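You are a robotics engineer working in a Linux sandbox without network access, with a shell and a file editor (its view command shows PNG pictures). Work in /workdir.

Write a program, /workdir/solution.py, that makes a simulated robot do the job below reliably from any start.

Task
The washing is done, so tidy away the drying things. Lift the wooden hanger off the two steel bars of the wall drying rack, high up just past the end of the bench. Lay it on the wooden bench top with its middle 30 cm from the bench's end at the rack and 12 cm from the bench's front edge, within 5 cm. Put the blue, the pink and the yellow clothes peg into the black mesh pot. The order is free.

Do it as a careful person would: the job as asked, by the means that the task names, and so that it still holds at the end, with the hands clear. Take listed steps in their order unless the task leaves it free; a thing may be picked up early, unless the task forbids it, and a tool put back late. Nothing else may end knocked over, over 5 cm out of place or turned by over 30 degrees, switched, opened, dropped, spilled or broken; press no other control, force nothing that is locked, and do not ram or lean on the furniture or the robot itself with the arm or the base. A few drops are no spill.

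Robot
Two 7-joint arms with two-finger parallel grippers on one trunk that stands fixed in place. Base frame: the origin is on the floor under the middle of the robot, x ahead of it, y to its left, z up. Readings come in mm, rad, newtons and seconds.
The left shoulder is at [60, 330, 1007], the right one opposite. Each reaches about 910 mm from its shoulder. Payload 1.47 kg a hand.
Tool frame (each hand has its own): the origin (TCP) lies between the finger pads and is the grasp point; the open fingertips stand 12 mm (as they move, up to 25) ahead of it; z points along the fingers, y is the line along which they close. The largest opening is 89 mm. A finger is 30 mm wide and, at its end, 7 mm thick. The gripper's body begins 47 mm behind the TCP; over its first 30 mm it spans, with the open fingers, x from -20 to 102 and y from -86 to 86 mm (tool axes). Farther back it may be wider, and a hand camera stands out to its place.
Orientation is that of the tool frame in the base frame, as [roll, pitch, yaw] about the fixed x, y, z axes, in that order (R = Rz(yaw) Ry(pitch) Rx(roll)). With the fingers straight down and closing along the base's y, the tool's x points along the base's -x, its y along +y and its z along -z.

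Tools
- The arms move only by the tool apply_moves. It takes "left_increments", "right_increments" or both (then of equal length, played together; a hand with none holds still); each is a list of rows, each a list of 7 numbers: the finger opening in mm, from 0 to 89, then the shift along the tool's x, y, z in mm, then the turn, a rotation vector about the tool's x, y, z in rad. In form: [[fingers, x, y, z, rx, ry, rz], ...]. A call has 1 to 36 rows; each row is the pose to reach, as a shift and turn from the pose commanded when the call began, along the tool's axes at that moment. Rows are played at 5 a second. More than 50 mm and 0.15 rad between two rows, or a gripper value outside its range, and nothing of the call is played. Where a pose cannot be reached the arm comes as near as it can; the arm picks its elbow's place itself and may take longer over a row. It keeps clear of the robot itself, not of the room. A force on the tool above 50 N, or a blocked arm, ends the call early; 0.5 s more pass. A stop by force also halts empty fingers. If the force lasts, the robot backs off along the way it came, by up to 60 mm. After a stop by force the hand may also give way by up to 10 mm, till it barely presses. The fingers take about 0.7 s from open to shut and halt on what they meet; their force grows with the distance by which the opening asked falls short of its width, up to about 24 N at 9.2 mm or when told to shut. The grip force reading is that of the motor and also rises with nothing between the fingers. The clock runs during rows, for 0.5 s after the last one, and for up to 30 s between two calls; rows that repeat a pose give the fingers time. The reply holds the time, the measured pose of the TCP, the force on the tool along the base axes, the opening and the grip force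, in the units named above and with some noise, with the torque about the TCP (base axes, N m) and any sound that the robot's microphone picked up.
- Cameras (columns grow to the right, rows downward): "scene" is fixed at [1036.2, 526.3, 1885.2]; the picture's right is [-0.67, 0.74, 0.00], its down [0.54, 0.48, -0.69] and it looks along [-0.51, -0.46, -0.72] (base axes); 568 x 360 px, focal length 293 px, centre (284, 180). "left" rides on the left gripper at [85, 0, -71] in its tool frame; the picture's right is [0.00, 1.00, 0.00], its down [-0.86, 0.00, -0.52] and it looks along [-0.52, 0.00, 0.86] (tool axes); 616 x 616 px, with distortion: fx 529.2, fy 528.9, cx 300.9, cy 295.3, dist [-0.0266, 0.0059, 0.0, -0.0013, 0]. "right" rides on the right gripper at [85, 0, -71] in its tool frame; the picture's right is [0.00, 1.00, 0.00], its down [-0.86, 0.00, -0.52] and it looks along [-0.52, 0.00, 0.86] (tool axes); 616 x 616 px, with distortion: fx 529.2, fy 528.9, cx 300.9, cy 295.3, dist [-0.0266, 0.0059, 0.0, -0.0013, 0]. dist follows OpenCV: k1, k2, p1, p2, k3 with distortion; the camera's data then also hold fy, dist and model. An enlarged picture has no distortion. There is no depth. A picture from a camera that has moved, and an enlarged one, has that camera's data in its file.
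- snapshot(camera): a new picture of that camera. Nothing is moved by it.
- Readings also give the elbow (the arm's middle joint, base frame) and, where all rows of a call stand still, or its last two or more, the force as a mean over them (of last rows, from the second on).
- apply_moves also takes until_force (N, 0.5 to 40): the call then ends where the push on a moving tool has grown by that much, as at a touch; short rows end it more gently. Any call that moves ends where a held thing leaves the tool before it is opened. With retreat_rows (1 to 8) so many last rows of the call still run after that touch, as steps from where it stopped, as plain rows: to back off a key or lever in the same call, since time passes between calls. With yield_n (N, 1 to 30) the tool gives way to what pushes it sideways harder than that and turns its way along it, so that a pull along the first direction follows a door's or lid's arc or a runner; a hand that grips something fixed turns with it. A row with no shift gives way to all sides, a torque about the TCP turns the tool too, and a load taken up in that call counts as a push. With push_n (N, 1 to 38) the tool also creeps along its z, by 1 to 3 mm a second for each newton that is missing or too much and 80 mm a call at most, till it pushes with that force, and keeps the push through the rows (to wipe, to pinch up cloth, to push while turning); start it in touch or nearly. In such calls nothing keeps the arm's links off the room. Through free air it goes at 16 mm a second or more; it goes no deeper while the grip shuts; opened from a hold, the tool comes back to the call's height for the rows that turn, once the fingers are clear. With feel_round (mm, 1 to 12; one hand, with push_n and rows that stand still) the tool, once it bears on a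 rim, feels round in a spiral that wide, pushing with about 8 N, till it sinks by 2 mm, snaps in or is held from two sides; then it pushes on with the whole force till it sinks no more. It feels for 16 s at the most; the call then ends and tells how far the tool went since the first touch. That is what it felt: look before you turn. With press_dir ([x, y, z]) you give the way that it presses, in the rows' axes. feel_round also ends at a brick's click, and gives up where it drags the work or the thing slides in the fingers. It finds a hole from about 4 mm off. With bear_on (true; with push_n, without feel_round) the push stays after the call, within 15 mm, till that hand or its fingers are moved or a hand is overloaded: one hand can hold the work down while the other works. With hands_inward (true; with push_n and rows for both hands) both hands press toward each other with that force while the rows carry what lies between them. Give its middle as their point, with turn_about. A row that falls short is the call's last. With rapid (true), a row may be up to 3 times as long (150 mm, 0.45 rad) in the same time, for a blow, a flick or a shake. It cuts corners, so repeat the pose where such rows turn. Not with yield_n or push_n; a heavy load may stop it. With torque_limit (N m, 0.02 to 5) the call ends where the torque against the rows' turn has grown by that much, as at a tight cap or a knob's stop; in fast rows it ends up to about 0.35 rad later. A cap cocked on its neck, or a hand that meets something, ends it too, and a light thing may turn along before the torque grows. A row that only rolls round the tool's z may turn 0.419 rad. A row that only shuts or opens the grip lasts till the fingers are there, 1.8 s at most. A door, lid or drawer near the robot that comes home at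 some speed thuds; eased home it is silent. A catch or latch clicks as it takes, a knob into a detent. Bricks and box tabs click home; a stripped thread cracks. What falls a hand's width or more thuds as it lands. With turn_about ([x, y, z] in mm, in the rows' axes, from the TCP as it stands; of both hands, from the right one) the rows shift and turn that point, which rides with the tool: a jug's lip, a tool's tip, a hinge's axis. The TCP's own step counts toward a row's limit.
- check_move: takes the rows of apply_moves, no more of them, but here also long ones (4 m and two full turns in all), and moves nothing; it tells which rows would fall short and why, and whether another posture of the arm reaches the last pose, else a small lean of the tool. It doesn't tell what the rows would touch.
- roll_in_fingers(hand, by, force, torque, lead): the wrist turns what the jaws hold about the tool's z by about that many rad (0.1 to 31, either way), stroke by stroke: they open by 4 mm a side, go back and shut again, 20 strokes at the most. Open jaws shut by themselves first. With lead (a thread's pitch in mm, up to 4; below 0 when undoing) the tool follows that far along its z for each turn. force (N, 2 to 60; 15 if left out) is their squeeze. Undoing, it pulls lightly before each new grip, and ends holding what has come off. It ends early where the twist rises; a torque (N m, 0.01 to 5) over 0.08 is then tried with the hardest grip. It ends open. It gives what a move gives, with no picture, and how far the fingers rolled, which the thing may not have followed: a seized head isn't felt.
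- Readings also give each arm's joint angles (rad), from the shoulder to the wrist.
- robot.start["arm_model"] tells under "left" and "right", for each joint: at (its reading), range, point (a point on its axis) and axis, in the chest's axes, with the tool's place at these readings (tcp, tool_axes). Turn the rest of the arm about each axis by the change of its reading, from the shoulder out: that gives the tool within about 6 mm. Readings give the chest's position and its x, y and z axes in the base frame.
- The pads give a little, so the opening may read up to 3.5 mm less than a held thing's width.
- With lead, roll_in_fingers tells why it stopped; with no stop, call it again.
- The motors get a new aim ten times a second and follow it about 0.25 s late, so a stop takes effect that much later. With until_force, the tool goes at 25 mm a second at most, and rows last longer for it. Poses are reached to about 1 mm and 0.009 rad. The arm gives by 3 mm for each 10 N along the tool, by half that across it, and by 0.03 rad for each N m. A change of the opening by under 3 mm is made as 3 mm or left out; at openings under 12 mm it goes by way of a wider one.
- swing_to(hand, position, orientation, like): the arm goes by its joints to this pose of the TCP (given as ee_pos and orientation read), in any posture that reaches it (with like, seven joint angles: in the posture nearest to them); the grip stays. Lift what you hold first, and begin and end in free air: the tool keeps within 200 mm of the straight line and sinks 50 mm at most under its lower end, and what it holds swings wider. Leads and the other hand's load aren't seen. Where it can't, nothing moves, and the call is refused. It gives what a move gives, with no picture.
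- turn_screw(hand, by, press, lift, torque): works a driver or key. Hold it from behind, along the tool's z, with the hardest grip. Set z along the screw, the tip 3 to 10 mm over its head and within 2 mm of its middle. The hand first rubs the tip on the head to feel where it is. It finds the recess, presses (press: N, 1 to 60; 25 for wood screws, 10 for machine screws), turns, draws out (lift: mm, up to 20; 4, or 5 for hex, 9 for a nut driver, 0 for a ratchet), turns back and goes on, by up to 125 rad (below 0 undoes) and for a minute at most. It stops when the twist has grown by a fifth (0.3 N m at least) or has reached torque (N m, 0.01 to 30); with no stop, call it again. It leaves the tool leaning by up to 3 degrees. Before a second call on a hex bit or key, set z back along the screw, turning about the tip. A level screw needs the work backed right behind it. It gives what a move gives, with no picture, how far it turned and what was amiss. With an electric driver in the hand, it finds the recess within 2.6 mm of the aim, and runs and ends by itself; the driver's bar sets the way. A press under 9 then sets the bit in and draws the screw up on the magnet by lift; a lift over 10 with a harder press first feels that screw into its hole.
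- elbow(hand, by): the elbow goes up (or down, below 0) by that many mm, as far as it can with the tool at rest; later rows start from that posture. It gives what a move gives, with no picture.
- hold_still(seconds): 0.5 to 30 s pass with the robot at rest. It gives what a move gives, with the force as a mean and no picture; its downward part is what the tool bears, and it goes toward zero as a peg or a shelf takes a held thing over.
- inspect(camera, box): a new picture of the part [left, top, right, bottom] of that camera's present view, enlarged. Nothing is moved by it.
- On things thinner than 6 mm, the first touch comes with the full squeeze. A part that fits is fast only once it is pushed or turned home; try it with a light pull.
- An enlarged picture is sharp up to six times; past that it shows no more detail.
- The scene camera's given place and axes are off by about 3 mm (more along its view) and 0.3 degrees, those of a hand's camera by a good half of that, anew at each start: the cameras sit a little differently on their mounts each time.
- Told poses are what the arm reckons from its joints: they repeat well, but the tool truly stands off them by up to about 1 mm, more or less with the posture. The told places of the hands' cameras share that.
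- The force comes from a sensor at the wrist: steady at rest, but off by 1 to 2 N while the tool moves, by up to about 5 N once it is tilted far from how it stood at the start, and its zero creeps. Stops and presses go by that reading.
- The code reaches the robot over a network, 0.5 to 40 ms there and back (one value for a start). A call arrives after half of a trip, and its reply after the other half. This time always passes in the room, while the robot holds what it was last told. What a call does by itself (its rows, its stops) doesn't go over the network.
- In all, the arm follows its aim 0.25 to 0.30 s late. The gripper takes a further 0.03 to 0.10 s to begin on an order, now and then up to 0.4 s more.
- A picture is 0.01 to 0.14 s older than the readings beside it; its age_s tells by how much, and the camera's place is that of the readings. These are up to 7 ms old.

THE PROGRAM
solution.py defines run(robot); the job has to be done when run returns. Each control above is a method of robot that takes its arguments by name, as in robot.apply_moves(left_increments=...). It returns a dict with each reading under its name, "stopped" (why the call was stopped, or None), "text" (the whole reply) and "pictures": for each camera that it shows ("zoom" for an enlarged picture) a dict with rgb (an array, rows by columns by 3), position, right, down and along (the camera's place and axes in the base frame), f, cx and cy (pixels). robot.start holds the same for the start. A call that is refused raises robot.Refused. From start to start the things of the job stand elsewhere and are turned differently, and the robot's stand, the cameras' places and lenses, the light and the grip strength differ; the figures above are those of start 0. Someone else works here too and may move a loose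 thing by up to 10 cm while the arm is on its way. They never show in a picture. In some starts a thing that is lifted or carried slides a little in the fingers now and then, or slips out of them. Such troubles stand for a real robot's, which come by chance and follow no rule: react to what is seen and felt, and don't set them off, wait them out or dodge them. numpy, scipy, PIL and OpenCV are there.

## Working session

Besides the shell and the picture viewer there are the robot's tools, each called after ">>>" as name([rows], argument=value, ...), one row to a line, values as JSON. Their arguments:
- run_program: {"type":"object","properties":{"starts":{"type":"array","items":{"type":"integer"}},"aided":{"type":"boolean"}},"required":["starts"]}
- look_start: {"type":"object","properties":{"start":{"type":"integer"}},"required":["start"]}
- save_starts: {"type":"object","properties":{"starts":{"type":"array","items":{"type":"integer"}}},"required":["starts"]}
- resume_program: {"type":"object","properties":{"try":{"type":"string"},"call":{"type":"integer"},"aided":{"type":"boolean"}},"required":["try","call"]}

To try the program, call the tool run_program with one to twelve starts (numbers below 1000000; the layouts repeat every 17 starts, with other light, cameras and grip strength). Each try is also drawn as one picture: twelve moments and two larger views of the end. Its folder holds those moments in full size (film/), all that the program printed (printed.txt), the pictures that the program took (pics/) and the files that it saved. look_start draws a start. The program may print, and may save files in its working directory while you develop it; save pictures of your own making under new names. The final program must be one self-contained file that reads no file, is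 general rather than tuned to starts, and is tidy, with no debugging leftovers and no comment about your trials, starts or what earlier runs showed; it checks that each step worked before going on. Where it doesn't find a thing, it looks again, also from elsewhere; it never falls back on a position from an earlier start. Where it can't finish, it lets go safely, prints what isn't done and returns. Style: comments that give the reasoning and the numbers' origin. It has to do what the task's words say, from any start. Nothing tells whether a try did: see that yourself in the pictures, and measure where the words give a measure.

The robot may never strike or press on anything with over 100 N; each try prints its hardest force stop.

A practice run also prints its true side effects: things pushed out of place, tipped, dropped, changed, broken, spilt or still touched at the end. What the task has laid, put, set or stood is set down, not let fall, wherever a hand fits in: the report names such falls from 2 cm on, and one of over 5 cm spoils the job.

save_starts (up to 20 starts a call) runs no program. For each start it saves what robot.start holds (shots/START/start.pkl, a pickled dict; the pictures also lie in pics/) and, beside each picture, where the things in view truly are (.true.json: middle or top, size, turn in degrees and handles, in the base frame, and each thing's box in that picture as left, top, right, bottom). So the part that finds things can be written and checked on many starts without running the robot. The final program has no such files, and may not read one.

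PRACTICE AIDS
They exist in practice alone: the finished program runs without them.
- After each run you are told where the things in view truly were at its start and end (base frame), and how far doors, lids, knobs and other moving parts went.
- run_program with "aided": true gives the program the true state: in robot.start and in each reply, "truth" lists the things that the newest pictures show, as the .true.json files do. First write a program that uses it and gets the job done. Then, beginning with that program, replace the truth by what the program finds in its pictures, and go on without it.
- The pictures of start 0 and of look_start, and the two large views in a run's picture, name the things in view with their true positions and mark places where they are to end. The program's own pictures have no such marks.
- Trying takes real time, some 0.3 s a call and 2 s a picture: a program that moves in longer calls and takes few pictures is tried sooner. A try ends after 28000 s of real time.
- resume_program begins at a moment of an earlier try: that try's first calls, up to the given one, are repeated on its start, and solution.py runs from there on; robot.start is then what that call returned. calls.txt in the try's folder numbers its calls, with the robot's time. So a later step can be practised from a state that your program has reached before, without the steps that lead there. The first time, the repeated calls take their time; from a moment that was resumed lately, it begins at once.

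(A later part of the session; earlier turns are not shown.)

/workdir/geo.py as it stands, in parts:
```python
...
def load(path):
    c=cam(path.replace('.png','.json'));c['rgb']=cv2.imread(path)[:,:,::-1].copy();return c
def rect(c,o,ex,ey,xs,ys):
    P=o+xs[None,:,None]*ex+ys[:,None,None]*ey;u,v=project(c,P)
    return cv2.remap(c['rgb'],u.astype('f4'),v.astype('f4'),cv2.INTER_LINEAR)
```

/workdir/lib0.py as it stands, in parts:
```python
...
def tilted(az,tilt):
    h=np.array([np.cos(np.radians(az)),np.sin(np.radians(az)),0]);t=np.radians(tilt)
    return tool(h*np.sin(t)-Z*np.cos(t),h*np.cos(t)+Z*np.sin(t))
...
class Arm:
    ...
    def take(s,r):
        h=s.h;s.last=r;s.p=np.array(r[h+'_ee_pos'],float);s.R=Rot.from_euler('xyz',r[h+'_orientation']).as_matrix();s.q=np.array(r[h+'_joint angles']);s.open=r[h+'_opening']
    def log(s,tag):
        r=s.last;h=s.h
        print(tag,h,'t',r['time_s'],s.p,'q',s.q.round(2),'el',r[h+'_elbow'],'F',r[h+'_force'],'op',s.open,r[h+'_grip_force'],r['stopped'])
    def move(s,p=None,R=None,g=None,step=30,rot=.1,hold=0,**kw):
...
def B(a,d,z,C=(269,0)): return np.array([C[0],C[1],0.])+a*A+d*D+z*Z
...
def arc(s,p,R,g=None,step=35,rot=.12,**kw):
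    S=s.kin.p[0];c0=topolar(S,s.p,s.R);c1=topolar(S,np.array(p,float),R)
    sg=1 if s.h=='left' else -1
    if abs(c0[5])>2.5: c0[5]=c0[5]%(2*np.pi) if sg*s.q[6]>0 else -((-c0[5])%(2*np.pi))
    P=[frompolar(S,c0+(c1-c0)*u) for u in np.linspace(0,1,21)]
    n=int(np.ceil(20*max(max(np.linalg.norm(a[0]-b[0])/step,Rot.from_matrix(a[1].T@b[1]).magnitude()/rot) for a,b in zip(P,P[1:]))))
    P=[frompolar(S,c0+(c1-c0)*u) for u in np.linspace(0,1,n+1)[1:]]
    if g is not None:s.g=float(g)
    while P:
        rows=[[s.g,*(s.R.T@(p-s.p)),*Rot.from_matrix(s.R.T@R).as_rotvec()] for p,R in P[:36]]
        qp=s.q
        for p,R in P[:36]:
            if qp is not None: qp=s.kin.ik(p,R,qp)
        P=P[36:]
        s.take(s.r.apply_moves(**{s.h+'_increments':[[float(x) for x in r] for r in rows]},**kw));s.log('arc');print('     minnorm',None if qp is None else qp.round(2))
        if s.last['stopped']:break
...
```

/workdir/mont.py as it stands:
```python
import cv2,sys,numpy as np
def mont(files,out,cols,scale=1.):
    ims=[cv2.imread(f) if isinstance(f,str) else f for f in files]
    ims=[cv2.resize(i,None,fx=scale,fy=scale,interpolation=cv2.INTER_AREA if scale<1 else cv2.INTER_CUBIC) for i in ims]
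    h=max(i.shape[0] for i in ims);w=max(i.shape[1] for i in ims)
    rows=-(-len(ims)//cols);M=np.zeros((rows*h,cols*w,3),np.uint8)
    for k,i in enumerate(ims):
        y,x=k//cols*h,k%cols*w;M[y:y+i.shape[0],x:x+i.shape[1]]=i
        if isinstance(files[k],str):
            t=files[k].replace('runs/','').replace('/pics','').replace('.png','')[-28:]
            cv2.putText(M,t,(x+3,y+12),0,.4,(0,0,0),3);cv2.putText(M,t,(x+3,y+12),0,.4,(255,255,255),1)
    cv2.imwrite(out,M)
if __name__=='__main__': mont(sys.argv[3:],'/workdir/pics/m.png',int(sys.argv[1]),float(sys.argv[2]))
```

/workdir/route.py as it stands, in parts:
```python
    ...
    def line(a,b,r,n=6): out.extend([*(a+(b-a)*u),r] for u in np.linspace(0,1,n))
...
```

>>> run_program(starts=[0], aided=true)

```text
start 0: the program ran to its end; ended at 98 s after 79 calls; force stops 0; side effects: none; picture: runs/005_start0/film.png
truly, at the start (base frame, mm): clothes peg middle [563.0, 161.0, 855.0], turned -148.0 degrees; pen pot middle [663.0, 332.0, 899.0], turned 151.0 degrees; clothes peg middle [593.0, 233.0, 855.0], turned -39.0 degrees; clothes peg middle [540.0, 65.0, 855.0], turned -41.0 degrees; wooden hanger middle [397.0, -345.0, 1444.0], turned -45.0 degrees; folding bench right end top [576.0, 131.0, 850.0], turned -135.0 degrees; press heat dial middle [638.0, -239.0, 920.0], turned to 0.0 degrees (shut 0.0, open 210.0); press plug middle [822.0, -511.0, 1000.0], turned -135.0 degrees; press cord middle [795.0, -481.0, 883.0]
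truly, at the end (base frame, mm): clothes peg middle [664.0, 329.0, 859.0], turned 116.0 degrees; pen pot middle [663.0, 331.0, 899.0], turned 152.0 degrees; clothes peg middle [678.0, 348.0, 884.0], turned -139.0 degrees; clothes peg middle [662.0, 331.0, 875.0], turned -11.0 degrees; wooden hanger middle [396.0, -345.0, 1444.0], turned -45.0 degrees; folding bench right end top [576.0, 131.0, 850.0], turned -135.0 degrees; press heat dial middle [638.0, -239.0, 920.0], turned to 0.0 degrees (shut 0.0, open 210.0); linen press middle [877.0, -141.0, 915.0], turned -135.0 degrees
truly, parts that move: press heat dial turns from 0 (shut) to 210 (open) degrees: 0 at the start, 0 to 0 on the way, 0 at the end; brushes drawer slides from 0 (shut) to 336 (open) mm: 0 at the start, 0 to 0 on the way, 0 at the end
el [-5.0, -275.0, 1292.0] F [0.3, 0.3, 0.2] op 56.1 0.0 None
     minnorm [-0.44 -0.44  0.41  1.1  -0.17  1.8   0.19]
move right t 80.1 [ 357.8 -312.  1463.9] q [-0.45 -0.44  0.42  1.1  -0.17  1.8   0.19] el [-5.0, -275.0, 1292.0] F [0.9, -0.4, 2.8] op 30.7 23.6 None
     minnorm [-0.45 -0.44  0.42  1.1  -0.17  1.8   0.19]
[-0.11, 0.04, 0.0]
move right t 81.6 [ 358.5 -310.7 1500.4] q [-0.63 -0.12  0.95  0.55 -0.51  2.09  0.24] el [81.0, -291.9, 1302.0] F [0.3, 0.2, -0.1] op 0.0 18.3 stopped in row 5 (right hand): the held thing left the tool; the commanded pose is now the measured one
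     minnorm None
[-0.01, 0.03, -0.05]
[{'name': 'wooden hanger', 'centre': [396.0, -345.0, 1444.0], 'size': [351.0, 186.0, 11.0], 'yaw': -45.0, 'tilt': 10, 'foot_top_z': [1423.0, 1465.0]}]
[ 6.49003497e-02  2.99129754e+02  1.50040000e+03 -4.08401951e-01
 -6.04646651e-01 -3.47860112e-01]
arc right t 85.6 [ 183.1  -57.4 1500.5] q [-0.04 -0.26  0.89  0.58 -0.04  2.04  0.08] el [17.9, -288.0, 1299.0] F [0.4, -0.3, -0.4] op 0.0 18.0 None
     minnorm [-0.02 -0.26  0.88  0.58 -0.04  2.03  0.08]
arc right t 91.4 [ 525.1   82.3 1024.4] q [ 0.46  0.1   0.27  2.07  0.75  0.3  -0.98] el [124.0, -282.8, 1293.9] F [-0.2, 0.4, 0.3] op 0.0 17.8 None
     minnorm [ 0.45  0.09  0.27  2.07  0.75  0.31 -0.98]
[{'name': 'wooden hanger', 'centre': [396.0, -345.0, 1444.0], 'size': [351.0, 186.0, 11.0], 'yaw': -45.0, 'tilt': 10, 'foot_top_z': [1423.0, 1465.0]}] [562.44931419 116.6726189  855.5       ]
move right t 93.0 [524.2  81.8 899.5] q [ 0.31  0.35  0.51  2.06  1.34  0.05 -1.64] el [189.9, -261.1, 1266.0] F [0.0, 0.3, 0.3] op 0.0 18.0 None
     minnorm [ 0.33  0.35  0.49  2.06  1.34  0.06 -1.63]
move right t 94.8 [525.3  81.4 877.8] q [ 0.27  0.42  0.57  2.02  1.49  0.02 -1.82] el [206.9, -260.2, 1256.0] F [-0.1, 0.0, 0.4] op 0.0 18.2 stopped in row 2 (right hand): the force on the tool changed by as much as was asked; the commanded pose now lies on the row's line, as far along as the tool got
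     minnorm [ 0.25  0.45  0.59  2.    1.57 -0.01 -1.93]
[524.80980895  81.35795692 873.93071786]
move right t 96.3 [524.5  81.6 877.2] q [ 0.26  0.42  0.57  2.02  1.5   0.02 -1.83] el [207.8, -261.0, 1256.0] F [0.0, 0.2, 0.0] op 50.5 0.1 None
     minnorm [ 0.27  0.42  0.57  2.02  1.48  0.02 -1.81]
move right t 98.1 [ 524.3   81.4 1027.8] q [ 0.42  0.09  0.3   2.07  0.74  0.31 -0.97] el [122.9, -285.2, 1293.9] F [0.2, 0.4, -0.4] op 50.5 0.0 None
     minnorm [ 0.43  0.09  0.3   2.07  0.75  0.31 -0.98]
```

```bash
cd /workdir; grep -v minnorm runs/005_start0/printed.txt | sed -e 's/q \[[^]]*\] el \[[^]]*\]//' | cut -c1-200 | head -44 | grep -v '^arc'; ls runs/005_start0/pics/*.png | xargs -n1 basename | tr '\n' ' '; cat runs/005_start0/calls.txt | sed -n 55,70p | tr '\n' ';'; python3 mont.py 3 .9 $(ls runs/005_start0/pics/*zoom.png | head -8) ; cp pics/m.png pics/a.png;  python3 mont.py 3 .8 $(ls runs/005_start0/pics/*right.png | sed -n 2,4p)
```

```text
move left t 6.4 [561.9 161.1 916.4]  F [-0.1, -0.1, 0.1] op 50.2 0.1 None
move left t 8.5 [563.4 161.2 877.2]  F [0.3, -0.2, -0.2] op 50.2 0.0 None
move left t 10.3 [563.4 161.4 877.2]  F [0.2, -0.1, -0.2] op 23.8 24.3 None
move left t 12.2 [ 563.   161.  1046.5]  F [0.3, 0.0, -0.5] op 23.8 23.7 None
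move left t 15.3 [ 663.4  331.4 1000.7]  F [0.0, -0.1, -0.1] op 23.8 24.0 None
move left t 16.7 [ 663.3  331.3 1000.7]  F [0.0, -0.2, 0.0] op 32.3 0.2 None
move left t 17.7 [ 662.9  332.8 1049.1]  F [0.2, 0.1, -0.3] op 32.3 0.2 None
[('clothes peg', [663.0, 328.0, 859.0], [854.0, 865.0], 180), ('pen pot', [663.0, 332.0, 899.0], [850.0, 948.0], 0), ('clothes peg', [593.0, 233.0, 855.0], [850.0, 861.0], 0), ('clothes peg', [540.0, 
move left t 21.0 [592.  232.  917.3]  F [0.1, -0.1, 0.6] op 50.5 0.1 None
move left t 23.2 [593.4 232.6 876.8]  F [0.4, 0.0, -0.1] op 50.5 0.0 None
move left t 24.9 [593.4 232.6 876.9]  F [0.1, 0.1, -0.1] op 23.8 23.3 None
move left t 26.7 [ 592.6  233.9 1046.4]  F [0.1, -0.2, -0.7] op 23.8 23.8 None
move left t 29.9 [663.8 332.1 989.8]  F [0.0, -0.2, -0.3] op 23.1 24.2 None
move left t 33.5 [663.2 332.1 923.2]  F [0.1, 0.3, 0.2] op 23.1 24.3 stopped in row 3 (left hand): the force on the tool changed by as much as was asked; the commanded pose now lies on the row's line,
move left t 34.2 [662.7 331.4 927.8]  F [0.4, -0.3, -0.4] op 23.1 23.9 None
move left t 35.6 [662.8 331.5 928. ]  F [0.6, 0.2, 0.2] op 31.7 0.1 None
move left t 37.1 [ 662.5  333.2 1049.7]  F [0.0, 0.2, -0.3] op 32.0 0.2 None
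[('clothes peg', [662.0, 327.0, 859.0], [854.0, 865.0], 180), ('pen pot', [663.0, 331.0, 899.0], [850.0, 948.0], 0), ('clothes peg', [680.0, 343.0, 884.0], [854.0, 914.0], 89), ('clothes peg', [540.0,
move left t 40.9 [525.4  76.1 922.5]  F [-0.6, -0.4, 0.1] op 50.2 0.1 None
move left t 43.1 [525.4  78.6 880.2]  F [-0.2, -0.1, -0.2] op 50.2 0.0 None
move left t 44.9 [525.3  78.7 879.8]  F [-0.5, 0.0, -0.3] op 17.5 24.5 None
move left t 46.7 [ 524.9   78.5 1051. ]  F [-0.4, 0.1, -0.5] op 17.5 23.4 None
move left t 50.4 [662.5 331.7 991.3]  F [0.7, -0.1, 0.4] op 17.5 23.9 None
move left t 52.4 [662.7 331.5 966.2]  F [0.3, -0.1, -0.3] op 0.0 19.6 stopped in row 2 (left hand): the force on the tool changed by as much as was asked; the commanded pose now lies on the row's line
move left t 53.1 [662.4 331.6 971.2]  F [0.4, 0.1, -0.4] op 0.0 19.4 None
move left t 54.5 [662.4 331.6 971.2]  F [0.5, 0.2, -0.4] op 26.1 0.1 None
move left t 55.8 [ 663.8  332.3 1050.1]  F [0.4, -0.6, -0.1] op 26.1 0.1 None
[('clothes peg', [664.0, 329.0, 859.0], [854.0, 865.0], 180), ('pen pot', [663.0, 331.0, 899.0], [850.0, 948.0], 0), ('clothes peg', [678.0, 348.0, 884.0], [854.0, 914.0], 90), ('clothes peg', [662.0,
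move right t 60.9 [ 433.5 -330.2 1046. ]  F [0.1, 0.2, 0.2] op 88.8 0.1 None
swing right t 72.5 [ 191.9 -124.1 1539.7]  F [0.3, 0.0, 0.3] op 88.8 0.1 None
move right t 78.2 [ 357.8 -312.1 1463.2]  F [0.3, 0.3, 0.2] op 56.1 0.0 None
move right t 80.1 [ 357.8 -312.  1463.9]  F [0.9, -0.4, 2.8] op 30.7 23.6 None
[-0.11, 0.04, 0.0]
000_left.png 000_right.png 000_scene.png 002_left.png 005_left.png 010_left.png 011_zoom.png 013_left.png 015_zoom.png 019_left.png 021_left.png 023_left.png 028_left.png 029_zoom.png 032_left.png 034_left.png 038_zoom.png 041_left.png 044_left.png 046_left.png 051_left.png 052_zoom.png 054_left.png 057_left.png 060_zoom.png 064_left.png 075_right.png 079_right.png 080_zoom.png 082_right.png 083_zoom.png 086_scene.png 089_right.png 092_zoom.png 096_right.png 55 60.0 s apply_moves;56 60.9 s apply_moves;57 68.5 s apply_moves;58 71.0 s apply_moves;59 72.5 s swing_to;60 74.4 s apply_moves;61 76.1 s apply_moves;62 76.1 s snapshot;63 78.2 s apply_moves;64 80.1 s apply_moves;65 80.2 s snapshot;66 80.2 s inspect;67 81.6 s apply_moves;68 81.6 s snapshot;69 81.6 s inspect;70 85.6 s apply_moves;
```

View /workdir/pics/a.png

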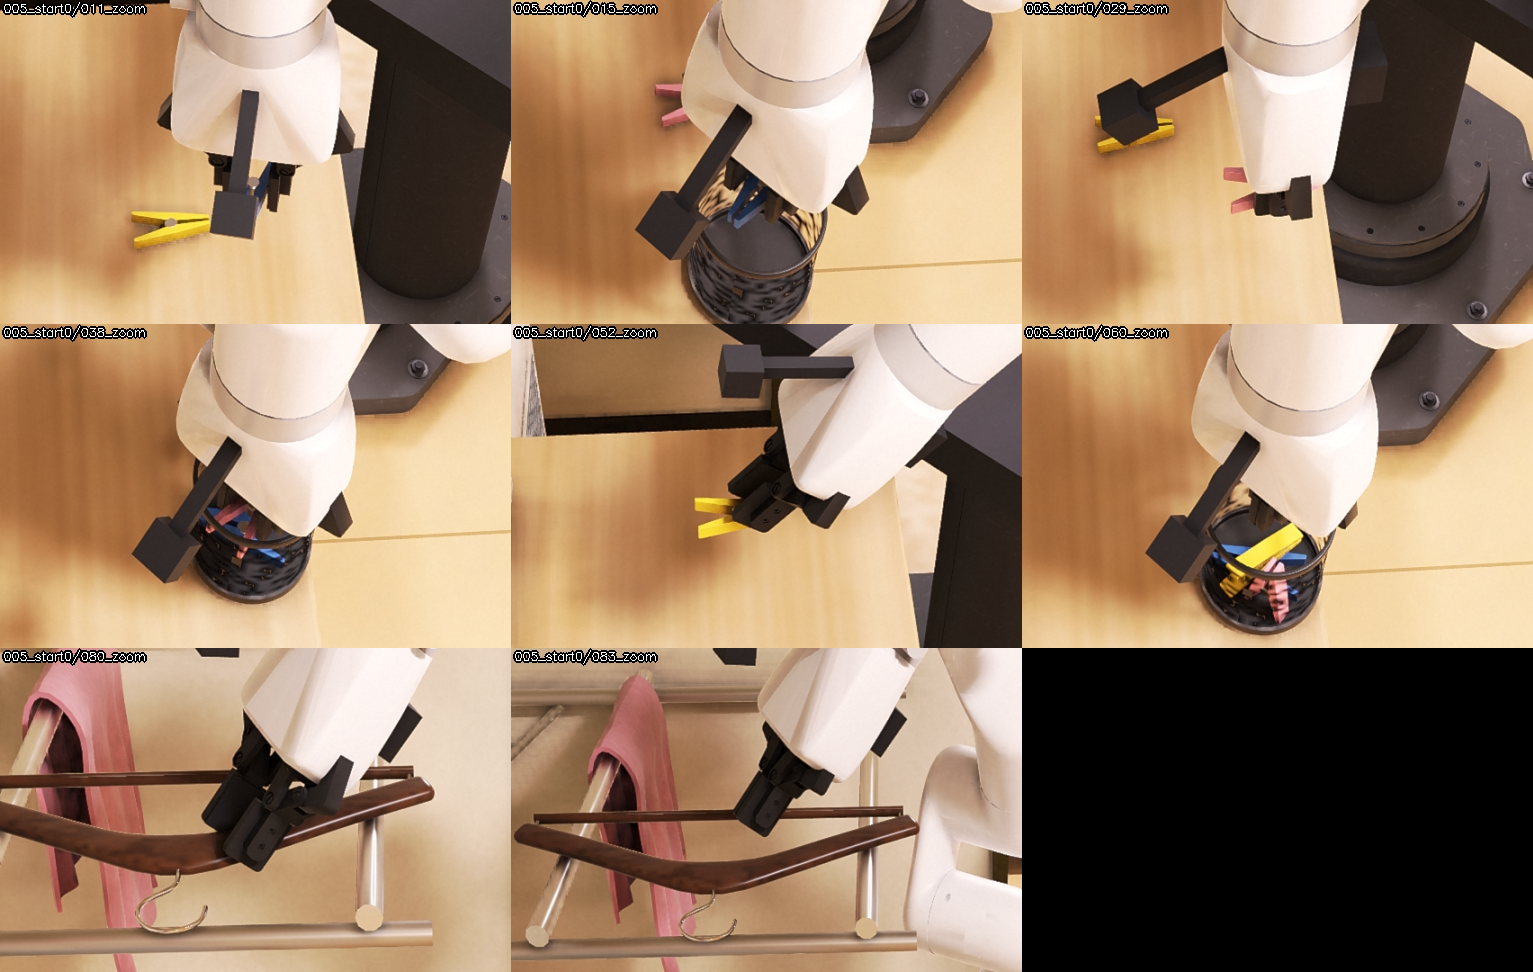

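View /workdir/pics/m.png

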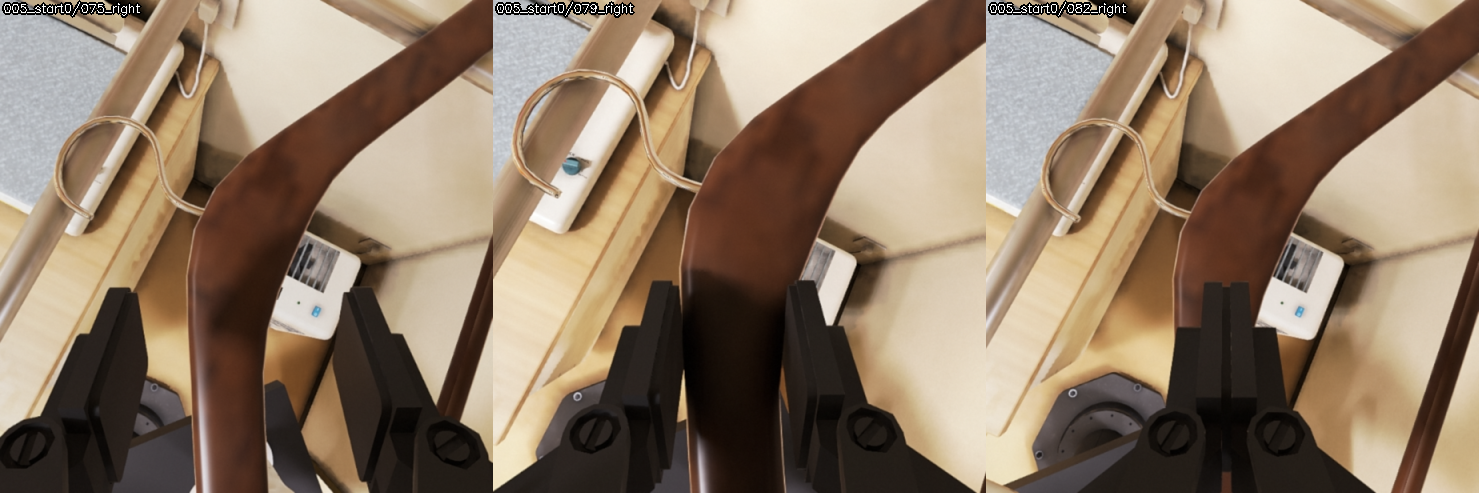

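```bash
cd /workdir
cat > exp4.py <<'E'
def run(robot):
    R=Arm(robot,'right')
    def hang():
        t=[t for t in robot.snapshot(camera='right')['truth'] if 'hanger' in t['name']][0];print('   H',t['centre'],t['yaw'],t['tilt'],t['foot_top_z']);return t
    t=np.radians(9.7);ey=A*np.cos(t)-Z*np.sin(t);H=np.column_stack([D,ey,np.cross(D,ey)]);o=np.array([397,-345,1444.])
    for x,y,az,tilt,depth in [(-45,-4.5,25,47,20),(-45,-4.5,25,47,15),(-60,-11.5,27,47,15),(-60,-11.5,27,47,10),(-45,-4.5,25,47,12),(-45,-4.5,25,47,9.5)]:
        print('----',x,y,az,tilt,depth)
        G=tilted(az,tilt);g=np.array([x,y,-depth])-G@[-15,0,24.5]
        R.move(o+H@g+30*Z,H@G,g=50)
        R.move(o+H@g,until_force=4)
        R.move(g=0,hold=4);print('   M',R.last['right_moment'])
        R.move(R.p+25*Z,step=5,hold=3);print('   M',R.last['right_moment'])
        hang()
        if R.open>5:
            R.take(robot.hold_still(seconds=5));R.log('still');hang()
        R.move(o+H@g,step=5)
        R.move(g=50,hold=2)
        R.move(o+H@g+30*Z)
        o=np.array(hang()['centre'])
E
sed -i "s/^            print('     minnorm.*$//; s/;print('     minnorm',None if qp is None else qp.round(2))//; s/'q',s.q.round(2),'el',r\[h+'_elbow'\],//" lib0.py; cat lib0.py exp4.py > solution.py
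```

```text
(no output)
```

>>> resume_program(try="runs/005_start0", call=61, aided=true)

```text
start 0: the program ran to its end; ended at 169 s after 64 calls; force stops 1, the hardest at 55 N; side effects: none; picture: runs/006_start0/film.png
truly, at the start (base frame, mm): clothes peg middle [563.0, 161.0, 855.0], turned -148.0 degrees; pen pot middle [663.0, 332.0, 899.0], turned 151.0 degrees; clothes peg middle [593.0, 233.0, 855.0], turned -39.0 degrees; clothes peg middle [540.0, 65.0, 855.0], turned -41.0 degrees; wooden hanger middle [397.0, -345.0, 1444.0], turned -45.0 degrees; folding bench right end top [576.0, 131.0, 850.0], turned -135.0 degrees; press heat dial middle [638.0, -239.0, 920.0], turned to 0.0 degrees (shut 0.0, open 210.0); press plug middle [822.0, -511.0, 1000.0], turned -135.0 degrees; press cord middle [795.0, -481.0, 883.0]
truly, at the end (base frame, mm): clothes peg middle [664.0, 329.0, 859.0], turned 116.0 degrees; pen pot middle [663.0, 331.0, 899.0], turned 152.0 degrees; clothes peg middle [678.0, 348.0, 884.0], turned -139.0 degrees; clothes peg middle [662.0, 331.0, 875.0], turned -11.0 degrees; wooden hanger middle [399.0, -350.0, 1444.0], turned -45.0 degrees; folding bench right end top [576.0, 131.0, 850.0], turned -135.0 degrees; bath cloth middle [215.0, -706.0, 1342.0], its own corners [[283.0, -612.0, 1209.0], [125.0, -761.0, 1207.0], [160.0, -804.0, 1280.0], [311.0, -646.0, 1279.0]], 18% lying open
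truly, parts that move: press heat dial turns from 0 (shut) to 210 (open) degrees: 0 at the start, 0 to 0 on the way, 0 at the end; brushes drawer slides from 0 (shut) to 336 (open) mm: 0 at the start, 0 to 0 on the way, 0 at the end; softener drawer slides from 0 (shut) to 336 (open) mm: 0 at the start, 0 to 0 on the way, 0 at the end
None
move right t 122.6 [ 342.4 -314.2 1463.3] F [0.0, 0.0, 0.2] op 49.5 0.1 None
move right t 124.5 [ 342.3 -314.3 1463.6] F [0.1, -0.7, 1.1] op 30.0 24.1 None
   M [-0.02, 0.0, -0.03]
move right t 126.7 [ 341.8 -314.1 1488.1] F [0.3, 0.0, -0.5] op 30.0 23.1 None
   M [0.05, 0.07, -0.02]
   H [397.0, -351.0, 1468.0] -45.0 9 [1448.0, 1489.0]
still right t 132.2 [ 341.8 -314.1 1488. ] F [0.3, 0.0, -0.4] op 30.0 24.3 None
   H [397.0, -351.0, 1468.0] -45.0 9 [1447.0, 1489.0]
move right t 133.8 [ 342.1 -314.4 1464.7] F [0.0, -0.3, -0.3] op 30.0 23.7 None
move right t 135.2 [ 342.  -314.4 1464.7] F [0.0, -0.2, 0.2] op 49.5 0.1 None
move right t 135.9 [ 340.7 -313.5 1493.1] F [-0.1, 0.2, 0.2] op 49.5 0.1 None
   H [397.0, -352.0, 1444.0] -45.0 9 [1423.0, 1465.0]
---- -45 -4.5 25 47 12
move right t 136.8 [ 357.3 -319.3 1490.6] F [0.3, -0.5, 0.0] op 49.5 0.1 None
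move right t 138.6 [ 356.5 -317.9 1461.5] F [0.0, -0.1, 0.3] op 49.5 0.2 None
move right t 140.5 [ 355.7 -318.1 1462.4] F [0.3, 0.6, 2.8] op 30.7 23.7 None
   M [-0.09, 0.03, -0.02]
move right t 142.9 [ 357.1 -319.  1486.4] F [0.0, -0.2, -0.6] op 30.7 23.6 None
   M [0.07, 0.03, 0.01]
   H [399.0, -352.0, 1466.0] -45.0 8 [1441.0, 1491.0]
still right t 148.4 [ 357.  -319.  1486.5] F [-0.1, -0.2, -0.6] op 30.4 23.2 None
   H [398.0, -352.0, 1466.0] -45.0 8 [1441.0, 1491.0]
move right t 150.2 [ 355.7 -318.3 1463.5] F [1.8, -0.8, 5.8] op 30.4 24.0 None
move right t 152.0 [ 355.9 -318.2 1463.5] F [0.1, -0.2, 0.2] op 49.5 0.0 None
move right t 152.9 [ 357.4 -319.3 1488. ] F [0.3, -0.4, -0.5] op 49.5 0.1 None
   H [398.0, -351.0, 1444.0] -45.0 9 [1423.0, 1465.0]
---- -45 -4.5 25 47 9.5
move right t 153.7 [ 357.9 -317.3 1493.2] F [0.1, -0.2, 0.1] op 49.5 0.0 None
move right t 155.4 [ 357.6 -318.  1463. ] F [-0.1, -0.3, 0.0] op 49.5 0.1 None
move right t 157.4 [ 358.1 -317.6 1463.5] F [-0.6, -0.1, 2.0] op 30.7 23.7 None
   M [-0.03, 0.05, 0.0]
move right t 159.7 [ 357.6 -318.3 1488.4] F [0.0, -0.1, -0.6] op 30.7 24.0 None
   M [0.04, 0.02, 0.0]
   H [398.0, -351.0, 1469.0] -45.0 9 [1449.0, 1489.0]
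still right t 165.3 [ 357.5 -318.3 1488.4] F [0.0, 0.0, -0.4] op 30.7 24.1 None
   H [398.0, -351.0, 1469.0] -45.0 9 [1448.0, 1489.0]
move right t 167.1 [ 358.  -317.3 1463.7] F [0.4, -0.2, 0.9] op 30.7 23.9 None
move right t 168.4 [ 358.8 -316.6 1462.7] F [0.2, -0.3, 0.3] op 49.5 0.0 None
move right t 169.3 [ 357.6 -318.3 1493.3] F [0.1, -0.3, 0.0] op 49.5 0.1 None
   H [399.0, -350.0, 1444.0] -45.0 9 [1423.0, 1465.0]
```

```bash
cd /workdir; grep -v minnorm runs/006_start0/printed.txt | cut -c1-330 | head -44; python3 mont.py 4 .7 $(ls runs/006_start0/pics/*right.png | head -8)
```

```text
---- -45 -4.5 25 47 20
move right t 77.4 [ 356.1 -313.5 1482.4] F [0.1, 0.2, 0.0] op 50.2 0.2 None
move right t 79.1 [ 355.7 -312.8 1452.8] F [0.0, 0.3, 0.2] op 50.2 0.1 None
move right t 81.0 [ 355.  -312.5 1454.1] F [-0.9, -0.8, 2.7] op 34.0 23.9 None
   M [-0.12, -0.02, -0.07]
move right t 83.0 [ 355.1 -313.  1478.4] F [-0.5, 0.3, 0.0] op 0.0 10.7 stopped in row 8 (right hand): the held thing left the tool; the commanded pose is now the measured one
   M [-0.02, -0.07, -0.02]
   H [399.0, -348.0, 1444.0] -43.0 9 [1422.0, 1465.0]
move right t 84.9 [ 352.7 -313.3 1477.4] F [1.2, -0.2, 2.3] op 0.0 17.8 stopped in row 6 (right hand): the force on the tool passed its limit at 55 N (the readings are from after the stop); the commanded pose is now the measured one
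move right t 86.5 [ 352.5 -313.1 1477.3] F [0.3, -0.1, 0.0] op 50.5 0.0 None
move right t 87.2 [ 355.9 -312.5 1482.6] F [0.1, 0.2, 0.1] op 50.5 0.0 None
   H [395.0, -354.0, 1444.0] -43.0 9 [1423.0, 1465.0]
---- -45 -4.5 25 47 15
move right t 88.2 [ 354.6 -321.6 1487.4] F [0.4, -0.2, -0.1] op 50.2 0.0 None
move right t 89.9 [ 354.1 -321.3 1458.4] F [0.1, 0.1, 0.0] op 50.5 0.1 None
move right t 91.8 [ 353.9 -321.4 1458.9] F [-0.1, -0.1, 1.5] op 32.3 23.4 None
   M [-0.09, 0.02, -0.08]
move right t 94.0 [ 354.1 -321.3 1483.4] F [0.4, -0.2, -0.3] op 31.4 24.2 None
   M [-0.01, -0.02, 0.02]
   H [396.0, -354.0, 1463.0] -45.0 9 [1426.0, 1499.0]
still right t 99.5 [ 354.1 -321.3 1483.3] F [0.2, -0.1, -0.1] op 31.4 23.7 None
   H [396.0, -354.0, 1463.0] -45.0 9 [1426.0, 1499.0]
move right t 101.3 [ 353.9 -320.9 1462.5] F [3.0, -1.4, 9.2] op 30.7 23.9 None
move right t 103.1 [ 353.8 -320.8 1462.5] F [0.2, 0.0, 0.1] op 50.2 0.0 None
move right t 104.0 [ 355.6 -321.9 1483.2] F [0.0, 0.1, -0.2] op 50.2 0.0 None
   H [396.0, -354.0, 1444.0] -45.0 9 [1423.0, 1465.0]
---- -60 -11.5 27 47 15
move right t 104.8 [ 339.8 -315.2 1489. ] F [0.4, -0.2, -0.1] op 50.2 0.0 None
move right t 106.5 [ 339.6 -315.4 1459.4] F [0.2, -0.1, 0.1] op 50.2 0.1 None
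move right t 108.5 [ 339.7 -316.1 1459.4] F [0.1, 0.1, 0.7] op 30.0 24.1 None
   M [-0.05, -0.01, -0.02]
move right t 110.8 [ 339.6 -315.9 1483.5] F [-0.1, 0.0, -0.7] op 30.0 24.0 None
   M [0.05, 0.02, -0.01]
   H [397.0, -353.0, 1468.0] -45.0 9 [1448.0, 1488.0]
still right t 116.4 [ 339.5 -315.9 1483.6] F [0.0, -0.2, -0.5] op 30.0 23.9 None
   H [397.0, -353.0, 1468.0] -45.0 9 [1448.0, 1488.0]
move right t 118.0 [ 339.5 -315.7 1459.6] F [-0.1, -0.1, 0.5] op 30.0 24.5 None
move right t 119.3 [ 339.5 -315.7 1459.6] F [0.1, -0.3, 0.2] op 49.5 0.1 None
move right t 120.0 [ 339.8 -314.9 1488.7] F [-0.1, -0.2, 0.2] op 49.5 0.0 None
   H [397.0, -353.0, 1444.0] -45.0 9 [1423.0, 1465.0]
---- -60 -11.5 27 47 10
move right t 120.8 [ 341.4 -314.6 1494.6] F [-0.3, -0.1, 0.0] op 49.5 0.1 None
move right t 122.6 [ 342.4 -314.2 1463.3] F [0.0, 0.0, 0.2] op 49.5 0.1 None
move right t 124.5 [ 342.3 -314.3 1463.6] F [0.1, -0.7, 1.1] op 30.0 24.1 None
```

View /workdir/pics/m.png

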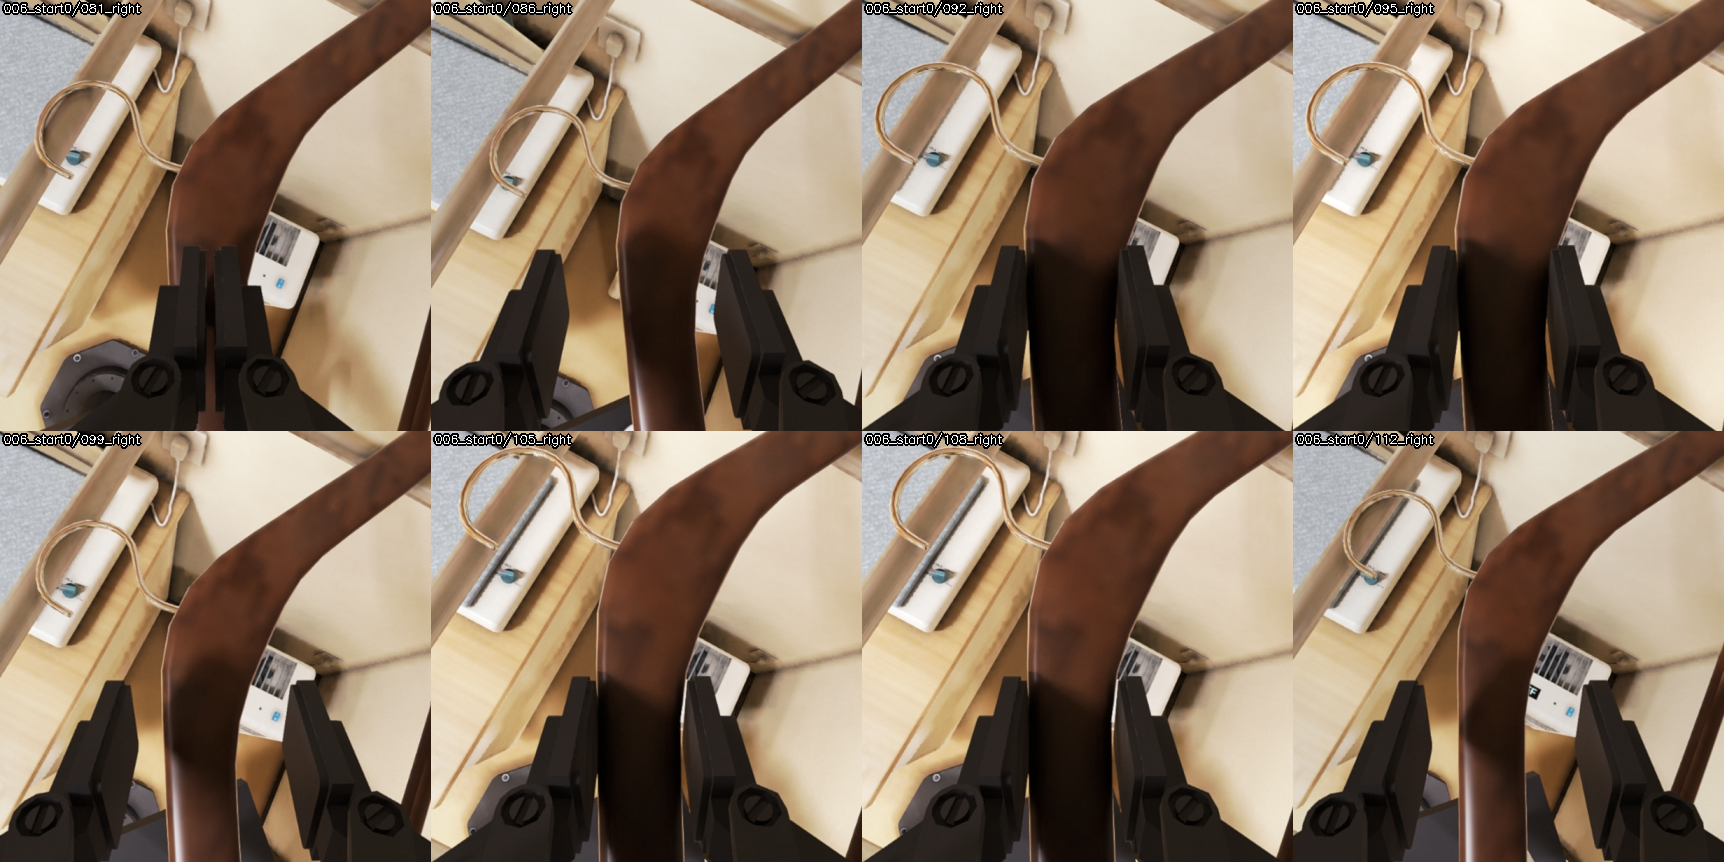

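```bash
cd /workdir
cat > exp5.py <<'E'
def camover(P):
    Q=tilted(-45,31.2);return P-Q@[85,0,-71],Q
def run(robot):
    L=Arm(robot,'left')
    for a in (40,250,480):
        L.arc(*camover(B(a,70,1380)));robot.snapshot(camera='left')
    T=robot.start['truth'];pegs=[t for t in T if t['name']=='clothes peg']
    for t in pegs:
        c=np.array(t['centre']);rad=np.degrees(np.arctan2(c[1]-330,c[0]-60))
        Q=tilted(rad,20);L.arc(c-Q[:,2]*170,Q,g=50);robot.snapshot(camera='left')
E
sed -i "s/^        print(tag,h,'t'/        if VERBOSE or r['stopped']: print(tag,h,'t'/" lib0.py; (echo VERBOSE=0; cat lib0.py exp5.py) > solution.py
python3 - <<'E'
from geo import *
import glob
Z=np.array([0,0,1.])
ims=[]
for f,c,yaw in [('002',(563,161),-148),('005',(563,161),-148),('021',(593,233),-39),('023',(593,233),-39),('044',(540,65),-41)]:
    t=np.radians(yaw);ex=np.array([np.cos(t),np.sin(t),0]);ey=np.cross(Z,ex)
    im=rect(load(f'runs/005_start0/pics/{f}_left.png'),np.array([*c,860.5]),ex,ey,np.arange(-40,40,.25),np.arange(25,-25,-.25))
    for x in range(-30,40,10): cv2.line(im,(int((x+40)*4),0),(int((x+40)*4),200),(0,255,0),1)
    for y in range(-20,30,10): cv2.line(im,(0,int((25-y)*4)),(320,int((25-y)*4)),(0,255,0),1)
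    ims.append(im[:,:,::-1])
from mont import mont
mont(ims,'pics/a.png',5)
mont([f'runs/005_start0/pics/{f}_left.png' for f in ('005','010','013','032','034','019','041','064')],'pics/m.png',4,.65)
E
```

```text
(no output)
```

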